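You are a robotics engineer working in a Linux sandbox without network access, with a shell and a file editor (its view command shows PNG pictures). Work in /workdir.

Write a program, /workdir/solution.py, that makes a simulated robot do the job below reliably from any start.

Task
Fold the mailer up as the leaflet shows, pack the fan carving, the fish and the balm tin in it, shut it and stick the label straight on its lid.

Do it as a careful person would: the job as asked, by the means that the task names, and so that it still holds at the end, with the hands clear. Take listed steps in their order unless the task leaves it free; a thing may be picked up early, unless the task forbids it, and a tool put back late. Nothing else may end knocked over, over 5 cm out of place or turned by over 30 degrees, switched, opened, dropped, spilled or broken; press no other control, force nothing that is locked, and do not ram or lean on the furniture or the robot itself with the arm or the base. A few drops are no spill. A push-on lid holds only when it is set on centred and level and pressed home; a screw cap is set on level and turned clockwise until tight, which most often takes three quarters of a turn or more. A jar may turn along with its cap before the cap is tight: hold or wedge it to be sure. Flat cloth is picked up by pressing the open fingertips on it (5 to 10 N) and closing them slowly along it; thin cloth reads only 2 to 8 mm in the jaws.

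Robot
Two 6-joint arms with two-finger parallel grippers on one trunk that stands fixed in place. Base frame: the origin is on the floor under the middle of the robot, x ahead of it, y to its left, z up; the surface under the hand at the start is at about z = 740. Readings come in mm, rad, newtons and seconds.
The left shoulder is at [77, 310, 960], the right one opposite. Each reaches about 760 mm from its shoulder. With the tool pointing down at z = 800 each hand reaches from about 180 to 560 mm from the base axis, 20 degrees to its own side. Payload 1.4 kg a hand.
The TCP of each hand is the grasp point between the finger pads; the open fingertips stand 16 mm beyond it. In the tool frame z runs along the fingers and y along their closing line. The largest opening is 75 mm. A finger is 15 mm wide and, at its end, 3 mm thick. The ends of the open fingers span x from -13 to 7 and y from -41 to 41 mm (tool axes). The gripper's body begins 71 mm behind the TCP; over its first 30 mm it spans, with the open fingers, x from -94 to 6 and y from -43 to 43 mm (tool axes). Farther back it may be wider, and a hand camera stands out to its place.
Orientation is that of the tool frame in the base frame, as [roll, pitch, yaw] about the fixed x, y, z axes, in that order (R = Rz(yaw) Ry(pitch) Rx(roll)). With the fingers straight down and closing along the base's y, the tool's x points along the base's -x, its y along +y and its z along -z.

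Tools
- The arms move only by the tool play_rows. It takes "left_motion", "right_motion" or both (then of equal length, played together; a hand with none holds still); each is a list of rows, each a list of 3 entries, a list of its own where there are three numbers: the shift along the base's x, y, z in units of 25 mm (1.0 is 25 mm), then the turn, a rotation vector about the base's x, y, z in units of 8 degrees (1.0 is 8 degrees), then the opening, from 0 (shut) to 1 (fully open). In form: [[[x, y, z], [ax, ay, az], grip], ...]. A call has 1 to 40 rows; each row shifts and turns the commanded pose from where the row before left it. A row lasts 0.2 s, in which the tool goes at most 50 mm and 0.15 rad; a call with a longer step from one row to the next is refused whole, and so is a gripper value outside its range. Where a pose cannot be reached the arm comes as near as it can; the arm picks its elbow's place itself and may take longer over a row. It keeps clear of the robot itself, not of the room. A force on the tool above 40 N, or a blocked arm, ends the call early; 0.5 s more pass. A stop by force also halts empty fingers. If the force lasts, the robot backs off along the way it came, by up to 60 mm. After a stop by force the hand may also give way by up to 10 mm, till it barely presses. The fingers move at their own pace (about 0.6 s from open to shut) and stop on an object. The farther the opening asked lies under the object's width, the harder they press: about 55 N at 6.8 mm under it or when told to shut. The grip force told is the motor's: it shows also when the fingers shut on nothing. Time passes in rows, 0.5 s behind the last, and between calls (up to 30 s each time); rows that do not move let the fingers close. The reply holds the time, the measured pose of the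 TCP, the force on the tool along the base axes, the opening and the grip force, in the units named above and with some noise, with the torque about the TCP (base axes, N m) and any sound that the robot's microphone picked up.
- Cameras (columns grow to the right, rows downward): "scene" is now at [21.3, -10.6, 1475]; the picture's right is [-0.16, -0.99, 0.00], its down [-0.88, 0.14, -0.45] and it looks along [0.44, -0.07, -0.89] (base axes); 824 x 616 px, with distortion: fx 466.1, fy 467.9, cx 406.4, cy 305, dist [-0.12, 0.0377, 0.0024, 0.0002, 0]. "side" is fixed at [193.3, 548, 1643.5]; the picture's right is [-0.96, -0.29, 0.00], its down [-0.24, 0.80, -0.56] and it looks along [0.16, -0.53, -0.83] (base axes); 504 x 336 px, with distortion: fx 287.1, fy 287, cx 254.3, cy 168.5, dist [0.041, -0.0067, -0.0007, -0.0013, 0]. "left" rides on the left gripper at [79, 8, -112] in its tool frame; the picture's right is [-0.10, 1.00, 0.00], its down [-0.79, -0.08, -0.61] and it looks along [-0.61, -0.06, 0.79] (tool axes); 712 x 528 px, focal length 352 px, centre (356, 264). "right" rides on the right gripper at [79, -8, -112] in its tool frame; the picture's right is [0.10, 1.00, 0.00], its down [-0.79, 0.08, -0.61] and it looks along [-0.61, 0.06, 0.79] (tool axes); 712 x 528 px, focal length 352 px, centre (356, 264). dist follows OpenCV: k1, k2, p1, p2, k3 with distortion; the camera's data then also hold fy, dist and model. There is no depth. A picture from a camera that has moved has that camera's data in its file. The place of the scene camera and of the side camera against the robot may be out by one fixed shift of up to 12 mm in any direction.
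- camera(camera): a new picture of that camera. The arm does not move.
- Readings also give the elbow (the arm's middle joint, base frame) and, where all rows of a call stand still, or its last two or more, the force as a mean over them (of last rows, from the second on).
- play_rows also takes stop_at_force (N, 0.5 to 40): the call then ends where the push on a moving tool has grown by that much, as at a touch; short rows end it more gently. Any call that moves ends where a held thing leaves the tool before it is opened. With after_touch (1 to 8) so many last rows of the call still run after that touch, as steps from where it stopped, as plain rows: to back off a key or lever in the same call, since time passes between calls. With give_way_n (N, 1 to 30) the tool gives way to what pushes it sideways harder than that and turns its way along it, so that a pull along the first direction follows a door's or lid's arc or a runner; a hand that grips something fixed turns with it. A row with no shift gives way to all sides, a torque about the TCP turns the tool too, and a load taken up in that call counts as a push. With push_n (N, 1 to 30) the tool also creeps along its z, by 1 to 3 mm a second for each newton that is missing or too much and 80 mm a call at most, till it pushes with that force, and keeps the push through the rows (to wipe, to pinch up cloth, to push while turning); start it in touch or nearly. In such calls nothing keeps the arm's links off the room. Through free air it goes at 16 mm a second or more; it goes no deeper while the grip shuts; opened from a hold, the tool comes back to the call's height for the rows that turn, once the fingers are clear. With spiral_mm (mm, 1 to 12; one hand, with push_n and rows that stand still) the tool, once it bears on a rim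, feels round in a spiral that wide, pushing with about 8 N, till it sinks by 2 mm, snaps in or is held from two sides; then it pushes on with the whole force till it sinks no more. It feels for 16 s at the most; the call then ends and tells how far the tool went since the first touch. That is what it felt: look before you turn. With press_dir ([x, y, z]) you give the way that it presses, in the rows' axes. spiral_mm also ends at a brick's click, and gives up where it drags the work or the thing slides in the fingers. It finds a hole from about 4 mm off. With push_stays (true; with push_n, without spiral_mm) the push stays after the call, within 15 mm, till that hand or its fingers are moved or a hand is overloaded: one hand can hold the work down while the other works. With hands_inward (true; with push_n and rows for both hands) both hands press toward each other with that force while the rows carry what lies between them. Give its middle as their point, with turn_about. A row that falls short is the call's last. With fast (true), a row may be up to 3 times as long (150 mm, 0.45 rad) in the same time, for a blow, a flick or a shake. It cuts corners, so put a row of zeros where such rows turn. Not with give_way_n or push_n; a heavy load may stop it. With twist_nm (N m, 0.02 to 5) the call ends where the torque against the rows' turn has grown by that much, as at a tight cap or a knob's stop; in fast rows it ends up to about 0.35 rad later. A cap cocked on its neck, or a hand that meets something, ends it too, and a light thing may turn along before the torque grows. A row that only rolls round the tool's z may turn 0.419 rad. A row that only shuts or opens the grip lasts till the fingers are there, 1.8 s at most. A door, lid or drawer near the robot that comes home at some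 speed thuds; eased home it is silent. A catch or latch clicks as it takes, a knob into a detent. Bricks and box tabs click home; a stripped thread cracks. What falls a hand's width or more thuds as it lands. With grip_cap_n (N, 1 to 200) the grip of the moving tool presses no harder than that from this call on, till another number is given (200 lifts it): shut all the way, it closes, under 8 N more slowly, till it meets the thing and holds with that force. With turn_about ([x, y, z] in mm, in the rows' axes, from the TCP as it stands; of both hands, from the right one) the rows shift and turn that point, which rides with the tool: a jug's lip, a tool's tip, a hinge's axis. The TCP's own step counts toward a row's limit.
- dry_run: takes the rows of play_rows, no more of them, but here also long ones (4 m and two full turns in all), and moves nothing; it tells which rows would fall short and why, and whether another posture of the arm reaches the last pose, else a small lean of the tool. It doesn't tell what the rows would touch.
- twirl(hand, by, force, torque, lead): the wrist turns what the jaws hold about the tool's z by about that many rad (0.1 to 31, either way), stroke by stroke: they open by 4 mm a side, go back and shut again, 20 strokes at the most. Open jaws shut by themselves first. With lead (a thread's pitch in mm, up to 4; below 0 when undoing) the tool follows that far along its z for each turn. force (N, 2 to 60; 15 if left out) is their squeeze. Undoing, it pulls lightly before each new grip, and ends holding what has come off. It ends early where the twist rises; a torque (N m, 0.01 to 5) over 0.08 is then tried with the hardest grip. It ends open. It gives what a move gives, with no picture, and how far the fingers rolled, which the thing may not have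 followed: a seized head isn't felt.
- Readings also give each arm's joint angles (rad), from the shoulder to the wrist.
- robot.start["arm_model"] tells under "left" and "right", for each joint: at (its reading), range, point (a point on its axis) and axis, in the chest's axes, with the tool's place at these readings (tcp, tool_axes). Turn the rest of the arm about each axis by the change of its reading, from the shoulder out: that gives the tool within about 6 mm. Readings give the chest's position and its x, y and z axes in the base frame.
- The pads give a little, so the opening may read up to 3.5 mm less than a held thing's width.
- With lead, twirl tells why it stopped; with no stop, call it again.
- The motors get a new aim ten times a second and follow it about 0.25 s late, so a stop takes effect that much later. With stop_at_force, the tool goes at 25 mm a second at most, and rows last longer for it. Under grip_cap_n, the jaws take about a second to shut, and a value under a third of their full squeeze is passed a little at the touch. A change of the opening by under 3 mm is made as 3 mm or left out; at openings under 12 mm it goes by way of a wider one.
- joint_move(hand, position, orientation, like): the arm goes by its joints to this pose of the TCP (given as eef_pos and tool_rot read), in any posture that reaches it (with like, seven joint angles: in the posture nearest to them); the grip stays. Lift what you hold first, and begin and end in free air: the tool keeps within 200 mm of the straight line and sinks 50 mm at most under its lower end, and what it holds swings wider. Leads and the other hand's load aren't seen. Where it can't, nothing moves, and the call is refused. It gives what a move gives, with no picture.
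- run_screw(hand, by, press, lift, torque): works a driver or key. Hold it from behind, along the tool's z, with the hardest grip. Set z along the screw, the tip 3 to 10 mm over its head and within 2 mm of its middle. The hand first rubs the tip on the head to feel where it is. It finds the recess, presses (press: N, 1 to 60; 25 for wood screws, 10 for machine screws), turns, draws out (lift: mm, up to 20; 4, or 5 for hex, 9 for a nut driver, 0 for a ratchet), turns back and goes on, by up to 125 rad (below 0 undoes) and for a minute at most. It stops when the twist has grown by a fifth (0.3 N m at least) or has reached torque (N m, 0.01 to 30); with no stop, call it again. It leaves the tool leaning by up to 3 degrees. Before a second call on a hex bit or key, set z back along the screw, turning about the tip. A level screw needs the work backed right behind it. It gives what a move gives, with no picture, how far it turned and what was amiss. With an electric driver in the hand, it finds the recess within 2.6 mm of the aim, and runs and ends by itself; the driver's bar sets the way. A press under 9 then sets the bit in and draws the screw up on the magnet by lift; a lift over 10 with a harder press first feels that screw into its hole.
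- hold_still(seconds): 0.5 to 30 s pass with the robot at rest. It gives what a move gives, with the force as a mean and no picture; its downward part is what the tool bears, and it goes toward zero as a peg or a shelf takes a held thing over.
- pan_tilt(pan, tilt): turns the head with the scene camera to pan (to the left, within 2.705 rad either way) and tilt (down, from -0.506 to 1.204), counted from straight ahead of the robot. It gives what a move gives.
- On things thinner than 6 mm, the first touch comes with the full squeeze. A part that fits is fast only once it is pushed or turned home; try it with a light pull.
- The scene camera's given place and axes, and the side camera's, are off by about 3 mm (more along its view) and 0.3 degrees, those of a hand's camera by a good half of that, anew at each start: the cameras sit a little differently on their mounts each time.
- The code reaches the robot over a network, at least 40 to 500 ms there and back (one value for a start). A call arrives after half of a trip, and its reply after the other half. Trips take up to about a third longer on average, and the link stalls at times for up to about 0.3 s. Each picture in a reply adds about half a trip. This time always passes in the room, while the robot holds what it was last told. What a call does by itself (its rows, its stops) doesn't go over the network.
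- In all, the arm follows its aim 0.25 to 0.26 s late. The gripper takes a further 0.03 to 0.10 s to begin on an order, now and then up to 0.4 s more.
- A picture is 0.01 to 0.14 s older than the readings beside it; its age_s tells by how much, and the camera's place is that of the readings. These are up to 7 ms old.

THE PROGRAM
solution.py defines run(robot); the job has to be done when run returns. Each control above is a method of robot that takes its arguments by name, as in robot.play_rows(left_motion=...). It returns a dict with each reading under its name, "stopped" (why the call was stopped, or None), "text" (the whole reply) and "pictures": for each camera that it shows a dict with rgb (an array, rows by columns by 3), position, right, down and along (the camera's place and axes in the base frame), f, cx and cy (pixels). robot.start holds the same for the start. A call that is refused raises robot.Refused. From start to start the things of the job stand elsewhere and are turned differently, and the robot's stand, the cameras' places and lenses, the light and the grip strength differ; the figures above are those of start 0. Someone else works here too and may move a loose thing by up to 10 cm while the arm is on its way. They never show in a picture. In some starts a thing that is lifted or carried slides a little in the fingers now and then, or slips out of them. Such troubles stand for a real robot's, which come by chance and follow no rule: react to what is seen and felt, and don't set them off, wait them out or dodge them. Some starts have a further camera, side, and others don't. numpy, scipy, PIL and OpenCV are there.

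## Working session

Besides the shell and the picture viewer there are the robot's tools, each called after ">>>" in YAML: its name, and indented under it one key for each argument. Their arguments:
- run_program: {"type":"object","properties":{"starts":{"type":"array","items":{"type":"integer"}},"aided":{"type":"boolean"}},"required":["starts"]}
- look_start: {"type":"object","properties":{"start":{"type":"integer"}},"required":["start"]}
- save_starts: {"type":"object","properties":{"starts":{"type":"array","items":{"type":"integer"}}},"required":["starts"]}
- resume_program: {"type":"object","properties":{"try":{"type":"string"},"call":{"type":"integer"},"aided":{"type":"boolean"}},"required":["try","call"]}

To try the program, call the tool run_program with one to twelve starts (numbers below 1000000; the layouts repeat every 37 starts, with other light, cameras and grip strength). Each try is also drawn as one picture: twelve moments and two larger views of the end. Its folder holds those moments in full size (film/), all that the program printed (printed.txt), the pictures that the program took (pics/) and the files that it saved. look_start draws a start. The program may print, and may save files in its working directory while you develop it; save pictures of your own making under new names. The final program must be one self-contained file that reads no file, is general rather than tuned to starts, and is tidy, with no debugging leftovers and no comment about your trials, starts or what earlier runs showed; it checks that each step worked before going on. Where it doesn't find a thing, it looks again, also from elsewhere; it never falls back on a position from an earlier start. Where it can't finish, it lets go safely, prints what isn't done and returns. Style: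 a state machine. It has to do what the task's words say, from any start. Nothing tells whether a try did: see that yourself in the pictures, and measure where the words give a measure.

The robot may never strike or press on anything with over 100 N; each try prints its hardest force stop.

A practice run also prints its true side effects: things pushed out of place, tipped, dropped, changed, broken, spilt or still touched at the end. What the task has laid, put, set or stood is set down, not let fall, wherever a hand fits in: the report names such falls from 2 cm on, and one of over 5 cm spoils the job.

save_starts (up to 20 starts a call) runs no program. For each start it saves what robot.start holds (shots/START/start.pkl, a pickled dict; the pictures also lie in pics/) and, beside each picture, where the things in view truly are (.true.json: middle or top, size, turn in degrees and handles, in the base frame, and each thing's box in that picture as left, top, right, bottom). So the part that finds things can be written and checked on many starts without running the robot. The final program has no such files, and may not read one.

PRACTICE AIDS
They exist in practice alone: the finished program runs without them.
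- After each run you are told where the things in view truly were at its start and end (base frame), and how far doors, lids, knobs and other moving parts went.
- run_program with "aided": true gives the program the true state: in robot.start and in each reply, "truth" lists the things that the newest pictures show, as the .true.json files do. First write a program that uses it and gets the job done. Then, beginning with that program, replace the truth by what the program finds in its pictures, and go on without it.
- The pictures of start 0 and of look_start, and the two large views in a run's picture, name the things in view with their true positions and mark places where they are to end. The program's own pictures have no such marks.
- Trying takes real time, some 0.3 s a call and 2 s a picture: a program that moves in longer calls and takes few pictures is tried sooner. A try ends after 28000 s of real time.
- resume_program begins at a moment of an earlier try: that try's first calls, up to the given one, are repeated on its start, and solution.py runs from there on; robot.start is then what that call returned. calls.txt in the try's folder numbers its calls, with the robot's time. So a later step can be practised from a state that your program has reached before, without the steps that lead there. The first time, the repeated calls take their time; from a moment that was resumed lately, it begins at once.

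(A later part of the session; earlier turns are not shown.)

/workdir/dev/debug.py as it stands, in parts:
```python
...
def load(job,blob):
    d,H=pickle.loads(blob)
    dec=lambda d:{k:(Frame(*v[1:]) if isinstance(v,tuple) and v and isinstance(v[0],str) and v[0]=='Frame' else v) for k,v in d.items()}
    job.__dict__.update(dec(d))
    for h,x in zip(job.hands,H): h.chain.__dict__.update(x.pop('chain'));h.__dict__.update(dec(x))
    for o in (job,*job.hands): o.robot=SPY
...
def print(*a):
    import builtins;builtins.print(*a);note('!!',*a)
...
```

View /tmp/m.jpg

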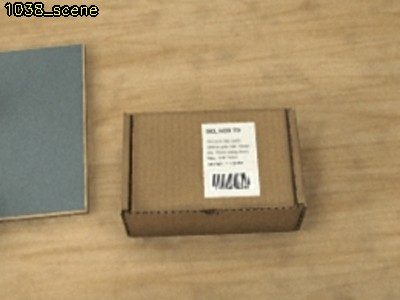

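```bash
cd /workdir; for r in 086_start45 085_start22 087_start35 087_start39; do grep -B0 -A14 -m1 "fold_tuck\* r" runs/$r/out.txt | sed -E 's/ (Lfe|Rfe|Lbe|Rbe|Ri|Ro|Rt|Li|Lo|Lt|B|F)=[-0-9]+//g' | cut -c1-170 | head -10; grep -m3 "hold_lid l\|crease_tuck l" runs/$r/out.txt | tail -1| cut -c1-120; echo; done; grep -n "def near" -A42 dev/debug.py | cut -c1-220
```

```text
698 fold_tuck* r t937 at [ 31.8 171.5 279.1] miss [ 1.8  1.5 -0.9] F [-5.2  1.6 -2.9] p0 gap 12.0 | [344.0, 5.0, 741.0] -89.0 0 T=35
700 fold_tuck r t940 at [ 50.4  16.4 245.6] miss [0.5 0.4 2.8] F [ 0.9 -0.8  2.4] p-0 gap 33.9 | [344.0, 5.0, 741.0] -89.0 0 T=35
702 fold_tuck r t942 at [ 23.   17.4 228.8] miss [-3.9  1.4 -1.5] F [ 3.5 -1.2  2. ] p-2 gap 57.0 | [344.0, 5.0, 741.0] -89.0 0 T=53
704 fold_tuck r t944 at [ 10.8  18.5 206. ] miss [-2.5  2.5 -1.7] F [5.1 2.8 3.4] p-1 gap 69.9 | [344.0, 5.0, 741.0] -89.0 0 T=78
706 fold_tuck r t946 at [  8.5  18.2 183.4] miss [-4.6  2.2  2.1] F [-3.1 -5.6 11.3] p-1 gap 72.9 | [344.0, 5.0, 744.0] -90.0 2 L=4 T=97
708 fold_tuck r t948 at [ 11.    8.9 176.4] miss [-9.8 -7.1 11.2] F [-2.8 -0.4 13.9] p-4 gap 63.3 | [346.0, 5.0, 749.0] -90.0 7 L=11 T=100
710 crease_tuck r t951 at [ 11.6   8.7 175.8] miss [-9.1 -7.3 10.6] F [-2.4 -0.9 11.9] p-4 gap 63.3 | [346.0, 5.0, 748.0] -90.0 6 L=10 T=102
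712 leave_tuck r t956 at [ 18.3 192.6 239. ] miss [ 3.4  2.6 -1. ] F [-3.5  1.1 -1.1] p-0 gap 29.7 | [345.0, 4.0, 741.0] -90.0 0 L=1 T=59
713 LOC 347 3 1 moved [ 1.2 -3.2] err [-0.3 -1.7  0. ] [47] 
713 FIT tuck=60/59;
680 crease_tuck l t908 at [ 63.5  69.8 149.1] miss [ 0.  -0.2 -0.9] F [2.  1.8 9.3] p3 gap 2.1 | [342.0, 4.0, 742.0] -90

766 fold_tuck* r t745 at [ 31.7 171.  278.6] miss [ 1.7  1.  -1.4] F [-4.4  1.3 -3.7] p1 gap 12.2 | [351.0, 24.0, 741.0] -91.0 0 T=35
768 fold_tuck r t748 at [ 49.1  18.  241.3] miss [-0.9  2.  -1.5] F [-0.2 -0.8  2.6] p1 gap 32.4 | [351.0, 24.0, 741.0] -91.0 0 T=35
770 fold_tuck r t749 at [ 21.4  18.2 225.9] miss [-5.4  2.2 -4.4] F [6.3 1.2 3.4] p-1 gap 56.2 | [351.0, 24.0, 741.0] -91.0 0 T=57
772 fold_tuck r t750 at [  8.5  17.8 206.9] miss [-4.8  1.8 -0.7] F [4.4 1.  6.8] p-0 gap 70.6 | [351.0, 25.0, 742.0] -91.0 0 L=1 T=78
774 fold_tuck r t751 at [  6.   18.1 184.6] miss [-7.2  2.1  3.3] F [-0.5 -3.8 14.5] p-1 gap 70.9 | [353.0, 26.0, 743.0] -92.0 1 L=4 T=96
776 fold_tuck r t752 at [  8.7  11.9 174.7] miss [-12.   -4.1   9.5] F [-3.  -2.8 14.9] p-3 gap 63.4 | [353.0, 26.0, 749.0] -92.0 6 L=10 T=103
778 crease_tuck r t754 at [  9.4  11.9 174.2] miss [-11.3  -4.1   8.9] F [-2.7 -2.3 12.8] p-3 gap 63.4 | [353.0, 26.0, 749.0] -91.0 6 L=11 T=104
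780 leave_tuck r t759 at [ 15.9 191.3 238.9] miss [ 0.9  1.3 -1.1] F [-3.7  1.2 -1.7] p2 gap 29.5 | [351.0, 25.0, 742.0] -90.0 0 L=1 T=59
781 LOC 351 25 -1 moved [ 1.5 -0.8] err [-0.5 -2.1 -0.3] [50] 
781 FIT tuck=60/59;
748 crease_tuck l t723 at [ 62.2  70.1 149.1] miss [-1.3  0.1 -0.9] F [-4.7 -2.1  1.2] p-2 gap 2.2 | [351.0, 24.0, 742.0

741 fold_tuck* r t1031 at [ 30.8 171.  278.3] miss [ 0.8  1.  -1.7] F [-5.4  1.8 -3.4] p1 gap 12.2 | [345.0, -6.0, 742.0] -91.0 0 T=36
743 fold_tuck r t1035 at [ 50.3  17.3 241.9] miss [ 0.4  1.3 -0.9] F [-0.2 -1.5  2.5] p1 gap 33.8 | [345.0, -6.0, 741.0] -91.0 0 T=36
745 fold_tuck r t1037 at [ 21.3  18.6 226.1] miss [-5.6  2.6 -4.2] F [6.9 1.5 2.6] p-1 gap 56.1 | [345.0, -6.0, 741.0] -91.0 0 T=58
747 fold_tuck r t1039 at [  9.7  17.7 205.2] miss [-3.7  1.7 -2.5] F [ 2.  -0.2  5.7] p-0 gap 69.9 | [345.0, -6.0, 742.0] -91.0 0 L=1 T=79
749 fold_tuck r t1041 at [  7.4  18.  182.4] miss [-5.8  2.   1.1] F [-2.  -4.7 14.6] p-1 gap 70.2 | [348.0, -4.0, 744.0] -93.0 2 L=6 T=97
751 fold_tuck r t1043 at [  9.4  11.5 172.3] miss [-11.3  -4.5   7.1] F [-2.8 -2.4 15. ] p-3 gap 63.5 | [347.0, -5.0, 750.0] -92.0 7 L=12 T=104
753 crease_tuck r t1046 at [ 10.6  11.  171.1] miss [-10.2  -5.    5.9] F [-4.9 -2.  11.8] p-3 gap 63.2 | [348.0, -5.0, 750.0] -92.0 7 L=12 T=106
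755 leave_tuck r t1051 at [ 15.8 192.2 238.5] miss [ 0.9  2.2 -1.5] F [-4.7  2.7 -1.1] p2 gap 29.9 | [347.0, -6.0, 742.0] -91.0 0 L=1 T=61
756 LOC 354 -12 -1 moved [ 1.7 -2.5] err [-0.2 -2.5 -0.2] [48] 
756 FIT tuck=62/61;
723 crease_tuck l t1002 at [ 61.8  68.7 148.4] miss [-1.7 -1.3 -1.6] F [2.4 1.  6.3] p-2 gap 2.1 | [343.0, -7.0, 742.0] 

763 fold_tuck* r t783 at [ 31.8 174.5 278.6] miss [ 1.8  4.5 -1.4] F [-4.5  0.8 -3.1] p2 gap 12.1 | [355.0, 21.0, 741.0] -91.0 0 T=36
765 fold_tuck r t786 at [ 49.5  21.7 241.3] miss [-0.4  5.7 -1.5] F [-1.3  0.3  1.7] p2 gap 32.6 | [355.0, 21.0, 741.0] -91.0 0 T=36
767 fold_tuck r t787 at [ 19.4  21.5 225. ] miss [-7.5  5.5 -5.3] F [5.7 1.4 2.7] p0 gap 56.3 | [355.0, 21.0, 741.0] -91.0 0 T=59
769 fold_tuck r t788 at [  7.3  21.3 203. ] miss [-6.   5.3 -4.7] F [4.7 1.2 3.4] p1 gap 70.6 | [355.0, 21.0, 741.0] -91.0 0 T=83
771 fold_tuck r t790 at [ 10.6  22.8 177.1] miss [-2.6  6.8 -4.2] F [-1.2 -1.5  4.1] p2 gap 70.6 | [355.0, 21.0, 742.0] -91.0 0 T=108
773 fold_tuck r t791 at [ 18.6  23.  161.9] miss [-2.1  7.  -3.4] F [-2.5  0.7  4.6] p2 gap 63.4 | [355.0, 21.0, 742.0] -91.0 0 T=125
775 crease_tuck r t793 at [ 18.9  22.9 161.6] miss [-1.8  6.9 -3.7] F [-2.   0.   4.6] p2 gap 63.4 | [355.0, 21.0, 742.0] -91.0 0 T=126
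777 leave_tuck r t798 at [ 15.4 195.5 239.2] miss [ 0.5  5.5 -0.8] F [-4.7  2.3 -1.8] p4 gap 29.5 | [355.0, 21.0, 741.0] -91.0 0 T=70
778 LOC 354 20 -1 moved [ 0.5 -0.5] err [-0.6 -1.7  0. ] [52] 
778 FIT tuck=69/70;
745 crease_tuck l t760 at [ 61.4  71.  150.5] miss [-2.1  1.   0.5] F [-3.  -1.   1.4] p-3 gap 2.2 | [353.0, 19.0, 742.0
```

```bash
cd /workdir; python3 - <<'E'
import pickle,numpy as np
np.set_printoptions(precision=2,suppress=True,linewidth=200)
for d,a,b in (('086_start45',700,710),('085_start22',768,778),('087_start35',743,753),('087_start32',807,815),('087_start39',765,775)):
    L=pickle.load(open(f'runs/{d}/log.pkl','rb'));print(d)
    for n,k,r in L:
        if a<=n<=b and k!='loc' and 'right_wrist_force' in r:
            print(n,'R',np.array(r['right_eef_pos']).round(),np.array(r['right_wrist_force']).round(),np.array(r.get('right_moment',0)),'gf',r['right_finger_force'],'| L',np.array(r['left_eef_pos']).round(),np.array(r['left_wrist_force']).round(),np.array(r.get('left_moment',0)))
E
grep -n "NEAR" -B32 dev/debug.py | cut -c1-240 | tail -48
```

```text
086_start45
700 R [ 409.  -21. 1002.] [ 1. -1.  2.] [0.02 0.06 0.04] gf 0.0 | L [405.  90. 908.] [-1.  1.  6.] [ 0.12 -0.02  0.02]
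702 R [394. -22. 985.] [ 4. -1.  2.] [0.05 0.06 0.01] gf 0.0 | L [405.  90. 907.] [-0.  1.  7.] [ 0.22 -0.18 -0.01]
704 R [388. -23. 962.] [5. 3. 3.] [-0.03  0.09 -0.03] gf 0.4 | L [405.  89. 907.] [-1.  1.  7.] [ 0.24 -0.07  0.02]
706 R [388. -23. 939.] [-3. -6. 11.] [-0.04  0.4   0.19] gf 0.7 | L [406.  90. 907.] [-1.  2.  4.] [-0.63 -0.36 -0.08]
708 R [386. -13. 931.] [-3. -0. 14.] [-0.04  0.49  0.03] gf 1.7 | L [410.  89. 907.] [0. 1. 0.] [-0.92 -0.41 -0.06]
710 R [387. -13. 930.] [-2. -1. 12.] [0.09 0.48 0.08] gf 1.0 | L [409.  89. 907.] [-0.  3. -0.] [-0.95 -0.46 -0.13]
085_start22
768 R [ 407.    2. 1011.] [-0. -1.  3.] [0.01 0.07 0.06] gf 0.1 | L [418. 104. 897.] [0. 0. 2.] [-0.09 -0.08 -0.06]
770 R [391.   3. 994.] [6. 1. 3.] [-0.03  0.07  0.05] gf 0.0 | L [418. 104. 897.] [-2.  1.  4.] [ 0.01 -0.22 -0.03]
772 R [386.   3. 975.] [4. 1. 7.] [-0.14  0.33  0.06] gf 0.1 | L [418. 104. 897.] [-1.  0.  2.] [-0.57 -0.27 -0.22]
774 R [384.   3. 952.] [-0. -4. 14.] [-0.14  0.66  0.14] gf 0.6 | L [420. 103. 897.] [-2.  3. -1.] [-1.07 -0.43 -0.46]
776 R [383.   9. 942.] [-3. -3. 15.] [-0.11  0.69  0.07] gf 1.8 | L [423. 103. 897.] [1. 1. 0.] [-1.03 -0.38 -0.26]
778 R [384.   9. 941.] [-3. -2. 13.] [0.   0.59 0.04] gf 1.5 | L [423. 103. 897.] [ 0.  1. -0.] [-0.87 -0.34 -0.16]
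087_start35
743 R [ 404.  -38. 1001.] [-0. -2.  2.] [-0.02  0.06  0.03] gf 0.1 | L [407.  78. 906.] [-1.  1.  6.] [0.07 0.02 0.01]
745 R [387. -38. 985.] [7. 2. 3.] [-0.01  0.1   0.05] gf 0.1 | L [407.  77. 906.] [-2.  2.  6.] [ 0.08 -0.16 -0.02]
747 R [383. -37. 964.] [ 2. -0.  6.] [-0.04  0.21  0.12] gf 0.4 | L [407.  77. 906.] [-2.  2.  4.] [-0.34 -0.18 -0.04]
749 R [381. -38. 941.] [-2. -5. 15.] [-0.1   0.54  0.16] gf 1.4 | L [409.  77. 906.] [-0.  3. -0.] [-1.05 -0.42 -0.45]
751 R [380. -31. 930.] [-3. -2. 15.] [-0.03  0.5   0.08] gf 1.6 | L [412.  76. 906.] [0. 0. 1.] [-1.06 -0.37 -0.2 ]
753 R [381. -30. 928.] [-5. -2. 12.] [0.04 0.55 0.1 ] gf 1.5 | L [412.  76. 906.] [ 0.  2. -0.] [-1.01 -0.37 -0.16]
087_start32
807 R [408. -39. 997.] [ 1. -1.  2.] [0.03 0.07 0.07] gf 0.2 | L [408.  70. 904.] [ 1. -0.  2.] [-0.15 -0.03  0.05]
809 R [392. -38. 982.] [3. 0. 2.] [0.02 0.05 0.05] gf 0.0 | L [407.  70. 904.] [0. 1. 2.] [-0.11 -0.15  0.06]
811 R [396. -35. 967.] [3. 0. 9.] [ 0.    0.23 -0.02] gf 0.1 | L [408.  69. 904.] [-1.  1.  1.] [-0.61 -0.42 -0.05]
813 R [401. -31. 946.] [ 1. -3. 19.] [0.01 0.53 0.12] gf 0.1 | L [408.  69. 905.] [-2.  2. -0.] [-1.43 -0.56 -0.2 ]
815 R [394. -23. 933.] [-3. -1. 19.] [0.06 0.62 0.03] gf 2.2 | L [413.  68. 906.] [-1.  0. -0.] [-1.42 -0.5  -0.07]
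087_start39
765 R [ 412.  -11. 1005.] [-1.  0.  2.] [0.02 0.05 0.04] gf 0.0 | L [417. 104. 904.] [-2. -1.  3.] [-0.06 -0.05 -0.05]
767 R [395. -10. 988.] [6. 1. 3.] [-0.01  0.06  0.03] gf 0.1 | L [417. 104. 904.] [-1.  1.  3.] [-0.04 -0.13 -0.06]
769 R [390.  -9. 966.] [5. 1. 3.] [0.06 0.18 0.07] gf 0.0 | L [417. 104. 904.] [-2.  1.  3.] [-0.06 -0.1  -0.08]
771 R [394. -11. 940.] [-1. -2.  4.] [0.   0.22 0.  ] gf 0.1 | L [417. 104. 904.] [-2.  0.  3.] [-0.11 -0.09 -0.05]
773 R [398. -11. 926.] [-2.  1.  5.] [-0.06  0.19 -0.04] gf 0.4 | L [417. 104. 904.] [-1.  0.  3.] [-0.12 -0.02 -0.02]
775 R [398. -11. 925.] [-2.  0.  5.] [-0.1   0.19 -0.02] gf 0.7 | L [417. 104. 904.] [-0. -0.  2.] [-0.08  0.05  0.02]
75-    return np.concatenate(list(parts.values())),np.repeat(list(parts),[len(v) for v in parts.values()])
76-WORLD={}
77-def box_dist(P,fr,lo,hi):
78-    q=fr.local(P);d=np.maximum(lo-q,q-hi);return np.where(d.max(1)>0,np.linalg.norm(np.maximum(d,0),axis=1),d.max(1))
79-LONG={'front wall':'front','back wall':'back','outer wall':'outer','wall top':'top','inner wall':'inner','lid wing':'wing','tuck flap':'tuck','lid flap':'tuck'}
80-def true_angles(T=None):
81-    A={}
82-    for n,t in (T or SPY.T).items():
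83-        if 'now' in t:
84-            n=n[7:]
85-            for a,b in LONG.items(): n=n.replace(a,b)
86-            A[n]=t['now']
87-    return A
88-def _fill(o):
89-    o=np.array(o,np.float32);g=np.stack(np.meshgrid(*[np.linspace(a,b,int((b-a)/5)+2) for a,b in zip(o.min(0),o.max(0))]),-1).reshape(-1,2)
90-    g=np.r_[g[[cv2.pointPolygonTest(o,tuple(map(float,p)),True)>-0.1 for p in g]],o];return np.c_[g,g[:,0]*0]
91-_PAN={n:_fill(p[3]) for n,p in PANELS.items() if n!='floor'}
92-def card_cloud():
93-    ps=fold(true_box(JOB),true_angles());return np.concatenate([p@ps[n][0].T+ps[n][1] for n,p in _PAN.items()]),np.repeat(list(_PAN),[len(p) for p in _PAN.values()])
94-_play=Hand.play
95-def play(h,steps,other=(),**o):
96-    Q,qn=cloud(h.other,h.other.joints,h.other.gap);tree=cKDTree(Q);best={}
97-    if WORLD and 'mailer' in SPY.now: C,cn=card_cloud();ct=cKDTree(C)
98-    else: ct=None
99-    for k,(j,g,_) in enumerate(steps):
100-        P,pn=cloud(h,j,g);d,i=tree.query(P,distance_upper_bound=40);m=d.argmin()
101-        c={'hand':(d[m],k,pn[m],qn[min(i[m],len(qn)-1)])}
102-        for n,b in WORLD.items(): d=box_dist(P,*b);c[n]=(d.min(),k,pn[d.argmin()])
103-        d=np.where(pn!='finger',P[:,2]-TABLE,99);c['table']=(d.min(),k,pn[d.argmin()])
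104-        if ct: far=np.linalg.norm(P-P[np.r_[0,len(_FING)]].mean(0),axis=1)>np.hypot(62,g/2);d,i=ct.query(P[far],distance_upper_bound=20);m=d.argmin();c['card']=(d[m]+7,k,pn[far][m],cn[min(i[m],len(cn)-1)])
105-        for n,v in c.items(): best[n]=min(best.get(n,v),v)
106-    for n,v in best.items():
107:        if v[0]<(7.9 if n=="card" else 12) and not(other and n=='hand'): note('  NEAR',SPY.n+2,h.name,n,'%.0f'%v[0],'step %d/%d'%(v[1],len(steps)),*v[2:])
```

```bash
cd /workdir && cat src/*.py | cmp - solution.py && echo same && wc -l solution.py && ls && ls tries 2>/dev/null | tail -5
```

```text
same
1846 solution.py
an.py
dev
ed.py
eh.py
f.sh
l.sh
lab.py
lk.sh
lk2.py
m.py
mk.py
o.sh
old
pics
pin.py
ps.py
runs
shots
sm.sh
solution.py
src
ss.py
st.py
start0
th.py
tool_sheet.py
wing.py
```

>>> run_program:
  starts: [112,113,114,115,116,117,118,119,120,121,122,123]

```text
start 112: the program ran to its end; ended at 1340 s after 921 calls; force stops 0; side effects: none; picture: runs/089_start112/film.png
truly, at the start (base frame, mm): mailer middle [426.0, -71.0, 741.0], turned -103.0 degrees; fan carving middle [613.0, 255.0, 757.0], turned -94.0 degrees; mailer inside top [429.0, -72.0, 743.0], turned -103.0 degrees; fish middle [533.0, 262.0, 757.0], turned -94.0 degrees; balm tin middle [453.0, 266.0, 757.0], turned -94.0 degrees; label middle [514.0, -388.0, 815.0], turned -91.0 degrees; yellow duster middle [358.0, 416.0, 758.0], its own corners [[268.0, 454.0, 741.0], [249.0, 409.0, 741.0], [448.0, 415.0, 741.0], [398.0, 485.0, 743.0]], 31% lying open; mailer right inner wall middle [379.0, -280.0, 741.0], turned to 0.0 degrees (shut 90.0, open 0.0); mailer right wall top middle [387.0, -242.0, 741.0], turned to 0.0 degrees (shut 90.0, open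 0.0); label feeder middle [552.0, -388.0, 777.0], turned -91.0 degrees; blue duster middle [584.0, 424.0, 755.0], its own corners [[560.0, 417.0, 746.0], [515.0, 392.0, 741.0], [694.0, 395.0, 741.0], [690.0, 520.0, 741.0]], 35% lying open; mailer right outer wall middle [396.0, -203.0, 741.0], turned to 0.0 degrees (shut 90.0, open 0.0); mailer right front ear middle [304.0, -170.0, 741.0], turned to -0.0 degrees (shut 90.0, open 0.0); order board middle [533.0, 261.0, 744.0], turned -94.0 degrees; mailer right back ear middle [493.0, -212.0, 741.0], turned to 0.0 degrees (shut 90.0, open 0.0)
truly, at the end (base frame, mm): mailer middle [367.0, 9.0, 741.0], turned -90.0 degrees; fan carving middle [360.0, -32.0, 751.0], turned -18.0 degrees; mailer inside top [371.0, 9.0, 743.0], turned -90.0 degrees; fish middle [367.0, 15.0, 751.0], turned -6.0 degrees; balm tin middle [374.0, 54.0, 751.0], turned -99.0 degrees; label middle [365.0, -12.0, 814.0], turned -90.0 degrees; yellow duster middle [358.0, 416.0, 758.0], its own corners [[268.0, 454.0, 741.0], [249.0, 409.0, 741.0], [448.0, 415.0, 741.0], [398.0, 485.0, 743.0]], 31% lying open; label feeder middle [552.0, -388.0, 777.0], turned -91.0 degrees; blue duster middle [584.0, 424.0, 755.0], its own corners [[560.0, 417.0, 746.0], [515.0, 392.0, 741.0], [694.0, 395.0, 741.0], [690.0, 520.0, 741.0]], 35% lying open; order board middle [533.0, 261.0, 744.0], turned -94.0 degrees; mailer left wall top middle [368.0, 104.0, 815.0], turned to 83.7 degrees (shut 90.0, open 0.0); mailer left front ear middle [334.0, 104.0, 777.0], turned to 89.6 degrees (shut 90.0, open 0.0); mailer left outer wall middle [368.0, 107.0, 778.0], turned to 89.7 degrees (shut 90.0, open 0.0); mailer left inner wall middle [368.0, 100.0, 779.0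], turned to 95.7 degrees (shut 90.0, open 0.0); mailer left back ear middle [401.0, 104.0, 776.0], turned to 89.6 degrees (shut 90.0, open 0.0); mailer left lid wing middle [369.0, 91.0, 785.0], turned to 99.9 degrees (shut 90.0, open 0.0)
truly, parts that move: mailer right inner wall turns from 90 (shut) to 0 (open) degrees: 0 at the start, 0 to 136.5 on the way, 91.3 at the end; mailer right wall top turns from 90 (shut) to 0 (open) degrees: 0 at the start, -0.6 to 90.4 on the way, 88.1 at the end; mailer right outer wall turns from 90 (shut) to 0 (open) degrees: 0 at the start, -0.1 to 90.4 on the way, 89.6 at the end; mailer right front ear turns from 90 (shut) to 0 (open) degrees: -0 at the start, -0 to 170.8 on the way, 89.6 at the end; mailer right back ear turns from 90 (shut) to 0 (open) degrees: 0 at the start, 0 to 171.3 on the way, 89.6 at the end; mailer left inner wall turns from 90 (shut) to 0 (open) degrees: 0 at the start, -0.1 to 138.6 on the way, 95.7 at the end; mailer left front ear turns from 90 (shut) to 0 (open) degrees: -0 at the start, -0 to 170.3 on the way, 89.6 at the end; mailer front wall turns from 90 (shut) to 0 (open) degrees: 0 at the start, 0 to 90.8 on the way, 89.5 at the end
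The mailer is packed, shut and labelled.

start 113: the program ran to its end; ended at 932 s after 916 calls; force stops 0; side effects: none; picture: runs/089_start113/film.png
truly, at the start (base frame, mm): mailer middle [390.0, -20.0, 741.0], turned -90.0 degrees; fan carving middle [597.0, 307.0, 757.0], turned -94.0 degrees; mailer inside top [394.0, -20.0, 743.0], turned -90.0 degrees; fish middle [517.0, 313.0, 757.0], turned -94.0 degrees; balm tin middle [437.0, 318.0, 757.0], turned -94.0 degrees; label middle [508.0, -334.0, 815.0], turned -96.0 degrees; mailer front wall middle [292.0, -20.0, 741.0], turned to 0.0 degrees (shut 90.0, open 0.0); mailer right front ear middle [293.0, -143.0, 741.0], turned to -0.0 degrees (shut 90.0, open 0.0); mailer left front ear middle [293.0, 103.0, 741.0], turned to -0.0 degrees (shut 90.0, open 0.0); mailer right outer wall middle [390.0, -155.0, 741.0], turned to 0.0 degrees (shut 90.0, open 0.0); mailer left inner wall middle [390.0, 194.0, 741.0], turned to 0.0 degrees (shut 90.0, open 0.0); mailer left wall top middle [390.0, 155.0, 741.0], turned to 0.0 degrees (shut 90.0, open 0.0); mailer right wall top middle [390.0, -195.0, 741.0], turned to 0.0 degrees (shut 90.0, open 0.0); mailer left outer wall middle [390.0, 115.0, 741.0], turned to 0.0 degrees (shut 90.0, open 0.0); mailer back wall middle [488.0, -20.0, 741.0], turned to -0.0 degrees (shut 90.0, open 0.0); mailer right inner wall middle [390.0, -234.0, 741.0], turned to 0.0 degrees (shut 90.0, open 0.0)
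truly, at the end (base frame, mm): mailer middle [353.0, 5.0, 741.0], turned -91.0 degrees; fan carving middle [354.0, -38.0, 751.0], turned -20.0 degrees; mailer inside top [357.0, 4.0, 743.0], turned -91.0 degrees; fish middle [355.0, 13.0, 751.0], turned -5.0 degrees; balm tin middle [357.0, 55.0, 751.0], turned -96.0 degrees; label middle [355.0, -17.0, 815.0], turned -91.0 degrees; yellow duster middle [358.0, 466.0, 758.0], its own corners [[268.0, 504.0, 741.0], [249.0, 459.0, 741.0], [448.0, 465.0, 741.0], [398.0, 535.0, 743.0]], 31% lying open; label feeder middle [546.0, -338.0, 777.0], turned -96.0 degrees; order board middle [517.0, 312.0, 744.0], turned -94.0 degrees; blue duster middle [583.0, 474.0, 755.0], its own corners [[560.0, 467.0, 746.0], [515.0, 442.0, 741.0], [694.0, 446.0, 741.0], [690.0, 570.0, 741.0]], 35% lying open; mailer left wall top middle [355.0, 100.0, 815.0], turned to 87.1 degrees (shut 90.0, open 0.0); mailer left front ear middle [321.0, 100.0, 777.0], turned to 89.6 degrees (shut 90.0, open 0.0); mailer left outer wall middle [355.0, 103.0, 778.0], turned to 89.6 degrees (shut 90.0, open 0.0); mailer right wall top middle [351.0, -91.0, 815.0], turned to 89.0 degrees (shut 90.0, open 0.0); mailer left inner wall middle [355.0, 96.0, 779.0], turned to 92.3 degrees (shut 90.0, open 0.0); mailer left back ear middle [389.0, 99.0, 776.0], turned to 89.6 degrees (shut 90.0, open 0.0)
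truly, parts that move: mailer front wall turns from 90 (shut) to 0 (open) degrees: 0 at the start, 0 to 90.1 on the way, 89.4 at the end; mailer right front ear turns from 90 (shut) to 0 (open) degrees: -0 at the start, -0 to 172 on the way, 89.6 at the end; mailer left front ear turns from 90 (shut) to 0 (open) degrees: -0 at the start, -0 to 172 on the way, 89.6 at the end; mailer right outer wall turns from 90 (shut) to 0 (open) degrees: 0 at the start, 0 to 90.4 on the way, 89.6 at the end; mailer left inner wall turns from 90 (shut) to 0 (open) degrees: 0 at the start, 0 to 138.4 on the way, 92.3 at the end; mailer left wall top turns from 90 (shut) to 0 (open) degrees: 0 at the start, 0 to 90.6 on the way, 87.1 at the end; mailer right wall top turns from 90 (shut) to 0 (open) degrees: 0 at the start, 0 to 90.3 on the way, 89 at the end; mailer left outer wall turns from 90 (shut) to 0 (open) degrees: 0 at the start, -0.1 to 90.4 on the way, 89.6 at the end
The mailer is packed, shut and labelled.

start 114: the program ran to its end; ended at 1071 s after 871 calls; force stops 0; side effects: none; picture: runs/089_start114/film.png
truly, at the start (base frame, mm): mailer middle [340.0, -166.0, 741.0], turned -89.0 degrees; fan carving middle [553.0, 155.0, 757.0], turned -93.0 degrees; mailer inside top [344.0, -166.0, 743.0], turned -89.0 degrees; fish middle [473.0, 160.0, 757.0], turned -93.0 degrees; balm tin middle [393.0, 164.0, 757.0], turned -93.0 degrees; label middle [462.0, -485.0, 815.0], turned -90.0 degrees; mailer left inner wall middle [336.0, 48.0, 741.0], turned to 0.0 degrees (shut 90.0, open 0.0); mailer left wall top middle [337.0, 8.0, 741.0], turned to 0.0 degrees (shut 90.0, open 0.0); mailer back wall middle [438.0, -165.0, 741.0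], turned to -0.0 degrees (shut 90.0, open 0.0); mailer left front ear middle [241.0, -45.0, 741.0], turned to -0.0 degrees (shut 90.0, open 0.0); mailer left outer wall middle [338.0, -31.0, 741.0], turned to 0.0 degrees (shut 90.0, open 0.0); mailer right outer wall middle [342.0, -301.0, 741.0], turned to 0.0 degrees (shut 90.0, open 0.0); mailer right back ear middle [439.0, -288.0, 741.0], turned to 0.0 degrees (shut 90.0, open 0.0); mailer front wall middle [242.0, -168.0, 741.0], turned to 0.0 degrees (shut 90.0, open 0.0); mailer right wall top middle [343.0, -341.0, 741.0], turned to 0.0 degrees (shut 90.0, open 0.0); mailer right front ear middle [245.0, -291.0, 741.0], turned to -0.0 degrees (shut 90.0, open 0.0)
truly, at the end (base frame, mm): mailer middle [350.0, -32.0, 741.0], turned -93.0 degrees; fan carving middle [361.0, -74.0, 751.0], turned -22.0 degrees; mailer inside top [354.0, -33.0, 743.0], turned -93.0 degrees; fish middle [360.0, -21.0, 751.0], turned -1.0 degrees; balm tin middle [354.0, 18.0, 751.0], turned -97.0 degrees; label middle [344.0, -54.0, 814.0], turned -93.0 degrees; yellow duster middle [308.0, 316.0, 758.0], its own corners [[218.0, 354.0, 741.0], [199.0, 309.0, 741.0], [398.0, 315.0, 741.0], [348.0, 385.0, 743.0]], 31% lying open; label feeder middle [500.0, -485.0, 777.0], turned -90.0 degrees; blue duster middle [534.0, 324.0, 755.0], its own corners [[510.0, 317.0, 746.0], [465.0, 292.0, 741.0], [644.0, 295.0, 741.0], [640.0, 420.0, 741.0]], 35% lying open; mailer right wall top middle [344.0, -127.0, 815.0], turned to 89.0 degrees (shut 90.0, open 0.0); mailer right outer wall middle [344.0, -131.0, 778.0], turned to 89.6 degrees (shut 90.0, open 0.0); mailer right front ear middle [310.0, -125.0, 777.0], turned to 89.6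 degrees (shut 90.0, open 0.0); mailer right inner wall middle [345.0, -124.0, 779.0], turned to 90.5 degrees (shut 90.0, open 0.0); mailer right back ear middle [378.0, -129.0, 776.0], turned to 89.6 degrees (shut 90.0, open 0.0); mailer right lid wing middle [347.0, -113.0, 786.0], turned to 103.1 degrees (shut 90.0, open 0.0); order board middle [473.0, 159.0, 744.0], turned -93.0 degrees
truly, parts that move: mailer left inner wall turns from 90 (shut) to 0 (open) degrees: 0 at the start, 0 to 139 on the way, 94.5 at the end; mailer left wall top turns from 90 (shut) to 0 (open) degrees: 0 at the start, -1.2 to 90 on the way, 85 at the end; mailer back wall turns from 90 (shut) to 0 (open) degrees: -0 at the start, -0 to 92.2 on the way, 90.7 at the end; mailer left front ear turns from 90 (shut) to 0 (open) degrees: -0 at the start, -0 to 172 on the way, 89.6 at the end; mailer left outer wall turns from 90 (shut) to 0 (open) degrees: 0 at the start, 0 to 90.4 on the way, 89.6 at the end; mailer right outer wall turns from 90 (shut) to 0 (open) degrees: 0 at the start, 0 to 90.4 on the way, 89.6 at the end; mailer right back ear turns from 90 (shut) to 0 (open) degrees: 0 at the start, 0 to 172 on the way, 89.6 at the end; mailer front wall turns from 90 (shut) to 0 (open) degrees: 0 at the start, 0 to 91 on the way, 89.4 at the end
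The mailer is packed, shut and labelled.

start 115: the program ran to its end; ended at 951 s after 910 calls; force stops 0; side effects: none; picture: runs/089_start115/film.png
truly, at the start (base frame, mm): mailer middle [306.0, -20.0, 741.0], turned -93.0 degrees; fan carving middle [553.0, 314.0, 757.0], turned -91.0 degrees; mailer inside top [310.0, -21.0, 743.0], turned -93.0 degrees; fish middle [473.0, 316.0, 757.0], turned -91.0 degrees; balm tin middle [393.0, 316.0, 757.0], turned -91.0 degrees; label middle [463.0, -332.0, 815.0], turned -88.0 degrees; mailer front wall middle [208.0, -15.0, 741.0], turned to 0.0 degrees (shut 90.0, open 0.0); mailer right outer wall middle [299.0, -155.0, 741.0], turned to 0.0 degrees (shut 90.0, open 0.0); mailer right front ear middle [203.0, -138.0, 741.0], turned to -0.0 degrees (shut 90.0, open 0.0); mailer back wall middle [404.0, -26.0, 741.0], turned to -0.0 degrees (shut 90.0, open 0.0); mailer left inner wall middle [317.0, 193.0, 741.0], turned to 0.0 degrees (shut 90.0, open 0.0); mailer right wall top middle [297.0, -195.0, 741.0], turned to 0.0 degrees (shut 90.0, open 0.0); mailer left wall top middle [315.0, 154.0, 741.0], turned to 0.0 degrees (shut 90.0, open 0.0); mailer right back ear middle [396.0, -148.0, 741.0], turned to 0.0 degrees (shut 90.0, open 0.0); mailer left front ear middle [216.0, 107.0, 741.0], turned to -0.0 degrees (shut 90.0, open 0.0); mailer left outer wall middle [313.0, 114.0, 741.0], turned to 0.0 degrees (shut 90.0, open 0.0)
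truly, at the end (base frame, mm): mailer middle [351.0, 26.0, 741.0], turned -90.0 degrees; fan carving middle [366.0, -15.0, 751.0], turned -17.0 degrees; mailer inside top [355.0, 26.0, 743.0], turned -90.0 degrees; fish middle [364.0, 36.0, 751.0], turned 5.0 degrees; balm tin middle [352.0, 74.0, 751.0], turned -91.0 degrees; label middle [347.0, 7.0, 814.0], turned -91.0 degrees; yellow duster middle [308.0, 466.0, 758.0], its own corners [[218.0, 504.0, 741.0], [199.0, 459.0, 741.0], [398.0, 465.0, 741.0], [348.0, 535.0, 743.0]], 31% lying open; label feeder middle [501.0, -331.0, 777.0], turned -88.0 degrees; order board middle [473.0, 315.0, 744.0], turned -91.0 degrees; blue duster middle [534.0, 474.0, 755.0], its own corners [[510.0, 467.0, 746.0], [465.0, 442.0, 741.0], [644.0, 445.0, 741.0], [640.0, 570.0, 741.0]], 35% lying open; mailer left wall top middle [351.0, 122.0, 815.0], turned to 85.7 degrees (shut 90.0, open 0.0); mailer left front ear middle [317.0, 122.0, 777.0], turned to 89.6 degrees (shut 90.0, open 0.0); mailer left outer wall middle [351.0, 125.0, 778.0], turned to 89.6 degrees (shut 90.0, open 0.0); mailer left inner wall middle [351.0, 118.0, 779.0], turned to 93.7 degrees (shut 90.0, open 0.0); mailer left back ear middle [385.0, 121.0, 776.0], turned to 89.6 degrees (shut 90.0, open 0.0); mailer left lid wing middle [353.0, 110.0, 785.0], turned to 96.9 degrees (shut 90.0, open 0.0)
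truly, parts that move: mailer front wall turns from 90 (shut) to 0 (open) degrees: 0 at the start, 0 to 90.9 on the way, 89.4 at the end; mailer right outer wall turns from 90 (shut) to 0 (open) degrees: 0 at the start, 0 to 90.4 on the way, 89.6 at the end; mailer right front ear turns from 90 (shut) to 0 (open) degrees: -0 at the start, -0 to 172 on the way, 89.6 at the end; mailer back wall turns from 90 (shut) to 0 (open) degrees: -0 at the start, -0 to 92.2 on the way, 90.7 at the end; mailer left inner wall turns from 90 (shut) to 0 (open) degrees: 0 at the start, 0 to 138.5 on the way, 93.7 at the end; mailer right wall top turns from 90 (shut) to 0 (open) degrees: 0 at the start, 0 to 89.7 on the way, 88.1 at the end; mailer left wall top turns from 90 (shut) to 0 (open) degrees: 0 at the start, -1.5 to 90.7 on the way, 85.7 at the end; mailer right back ear turns from 90 (shut) to 0 (open) degrees: 0 at the start, 0 to 172 on the way, 89.6 at the end
The mailer is packed, shut and labelled.

start 116: the program ran to its end; ended at 992 s after 955 calls; force stops 0; side effects: none; picture: runs/089_start116/film.png
truly, at the start (base frame, mm): mailer middle [320.0, -18.0, 741.0], turned -88.0 degrees; fan carving middle [500.0, 315.0, 757.0], turned -90.0 degrees; mailer inside top [324.0, -18.0, 743.0], turned -88.0 degrees; fish middle [420.0, 316.0, 757.0], turned -90.0 degrees; balm tin middle [340.0, 315.0, 757.0], turned -90.0 degrees; label middle [412.0, -334.0, 815.0], turned -88.0 degrees; mailer right outer wall middle [324.0, -153.0, 741.0], turned to 0.0 degrees (shut 90.0, open 0.0); mailer right back ear middle [420.0, -137.0, 741.0], turned to 0.0 degrees (shut 90.0, open 0.0); mailer right wall top middle [325.0, -193.0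, 741.0], turned to 0.0 degrees (shut 90.0, open 0.0); mailer back wall middle [418.0, -15.0, 741.0], turned to -0.0 degrees (shut 90.0, open 0.0); mailer right front ear middle [227.0, -144.0, 741.0], turned to -0.0 degrees (shut 90.0, open 0.0); mailer front wall middle [222.0, -21.0, 741.0], turned to 0.0 degrees (shut 90.0, open 0.0); mailer right inner wall middle [327.0, -232.0, 741.0], turned to 0.0 degrees (shut 90.0, open 0.0); mailer left inner wall middle [312.0, 196.0, 741.0], turned to 0.0 degrees (shut 90.0, open 0.0); mailer left wall top middle [314.0, 157.0, 741.0], turned to 0.0 degrees (shut 90.0, open 0.0); mailer right lid wing middle [518.0, -126.0, 741.0], turned to 0.0 degrees (shut 90.0, open 0.0)
truly, at the end (base frame, mm): mailer middle [340.0, 9.0, 741.0], turned -91.0 degrees; fan carving middle [345.0, -33.0, 751.0], turned -17.0 degrees; mailer inside top [344.0, 9.0, 743.0], turned -91.0 degrees; fish middle [342.0, 17.0, 751.0], turned -6.0 degrees; balm tin middle [342.0, 59.0, 751.0], turned -91.0 degrees; label middle [331.0, -12.0, 814.0], turned -91.0 degrees; yellow duster middle [258.0, 466.0, 758.0], its own corners [[168.0, 504.0, 741.0], [149.0, 459.0, 741.0], [348.0, 465.0, 741.0], [298.0, 535.0, 743.0]], 31% lying open; label feeder middle [450.0, -332.0, 777.0], turned -88.0 degrees; order board middle [420.0, 315.0, 744.0], turned -90.0 degrees; blue duster middle [484.0, 474.0, 755.0], its own corners [[460.0, 467.0, 746.0], [415.0, 442.0, 741.0], [594.0, 445.0, 741.0], [590.0, 570.0, 741.0]], 35% lying open; green t-shirt middle [608.0, -510.0, 784.0], its own corners (two of the hem, then the upper outer ends) [[600.0, -416.0, 743.0], [627.0, -520.0, 742.0], [479.0, -429.0, 752.0], [667.0, -441.0, 741.0]], the middle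 of its top edge [576.0, -620.0, 744.0], 12% lying open; mailer left wall top middle [341.0, 104.0, 815.0], turned to 86.6 degrees (shut 90.0, open 0.0); mailer left front ear middle [307.0, 104.0, 777.0], turned to 89.6 degrees (shut 90.0, open 0.0); mailer left outer wall middle [341.0, 107.0, 778.0], turned to 89.6 degrees (shut 90.0, open 0.0); mailer left inner wall middle [341.0, 100.0, 779.0], turned to 92.8 degrees (shut 90.0, open 0.0); mailer left back ear middle [374.0, 103.0, 776.0], turned to 89.6 degrees (shut 90.0, open 0.0)
truly, parts that move: mailer right outer wall turns from 90 (shut) to 0 (open) degrees: 0 at the start, 0 to 90.4 on the way, 89.6 at the end; mailer right back ear turns from 90 (shut) to 0 (open) degrees: 0 at the start, 0 to 172 on the way, 89.6 at the end; mailer right wall top turns from 90 (shut) to 0 (open) degrees: 0 at the start, -1.4 to 90.2 on the way, 88.4 at the end; mailer back wall turns from 90 (shut) to 0 (open) degrees: -0 at the start, -0 to 92.2 on the way, 90.7 at the end; mailer right front ear turns from 90 (shut) to 0 (open) degrees: -0 at the start, -0 to 172 on the way, 89.6 at the end; mailer front wall turns from 90 (shut) to 0 (open) degrees: 0 at the start, 0 to 90.2 on the way, 89.4 at the end; mailer right inner wall turns from 90 (shut) to 0 (open) degrees: 0 at the start, 0 to 137 on the way, 91 at the end; mailer left inner wall turns from 90 (shut) to 0 (open) degrees: 0 at the start, -0.6 to 137.8 on the way, 92.8 at the end
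The mailer is packed, shut and labelled.

start 117: the program ran to its end; ended at 1198 s after 935 calls; force stops 0; side effects: none; picture: runs/089_start117/film.png
truly, at the start (base frame, mm): mailer middle [355.0, -20.0, 741.0], turned -101.0 degrees; fan carving middle [554.0, 316.0, 757.0], turned -89.0 degrees; mailer inside top [359.0, -21.0, 743.0], turned -101.0 degrees; fish middle [474.0, 316.0, 757.0], turned -89.0 degrees; balm tin middle [394.0, 314.0, 757.0], turned -89.0 degrees; label middle [462.0, -350.0, 815.0], turned -87.0 degrees; mailer front wall middle [259.0, -1.0, 741.0], turned to 0.0 degrees (shut 90.0, open 0.0); mailer right front ear middle [236.0, -121.0, 741.0], turned to -0.0 degrees (shut 90.0, open 0.0); yellow duster middle [308.0, 466.0, 758.0], its own corners [[218.0, 504.0, 741.0], [199.0, 459.0, 741.0], [398.0, 465.0, 741.0], [348.0, 535.0, 743.0]], 31% lying open; mailer right outer wall middle [328.0, -153.0, 741.0], turned to 0.0 degrees (shut 90.0, open 0.0); mailer right wall top middle [320.0, -192.0, 741.0], turned to 0.0 degrees (shut 90.0, open 0.0); mailer left front ear middle [285.0, 119.0, 741.0], turned to -0.0 degrees (shut 90.0, open 0.0); mailer back wall middle [451.0, -40.0, 741.0], turned to -0.0 degrees (shut 90.0, open 0.0); mailer right inner wall middle [313.0, -230.0, 741.0], turned to 0.0 degrees (shut 90.0, open 0.0); mailer left outer wall middle [382.0, 112.0, 741.0], turned to 0.0 degrees (shut 90.0, open 0.0); mailer right back ear middle [426.0, -160.0, 741.0], turned to 0.0 degrees (shut 90.0, open 0.0)
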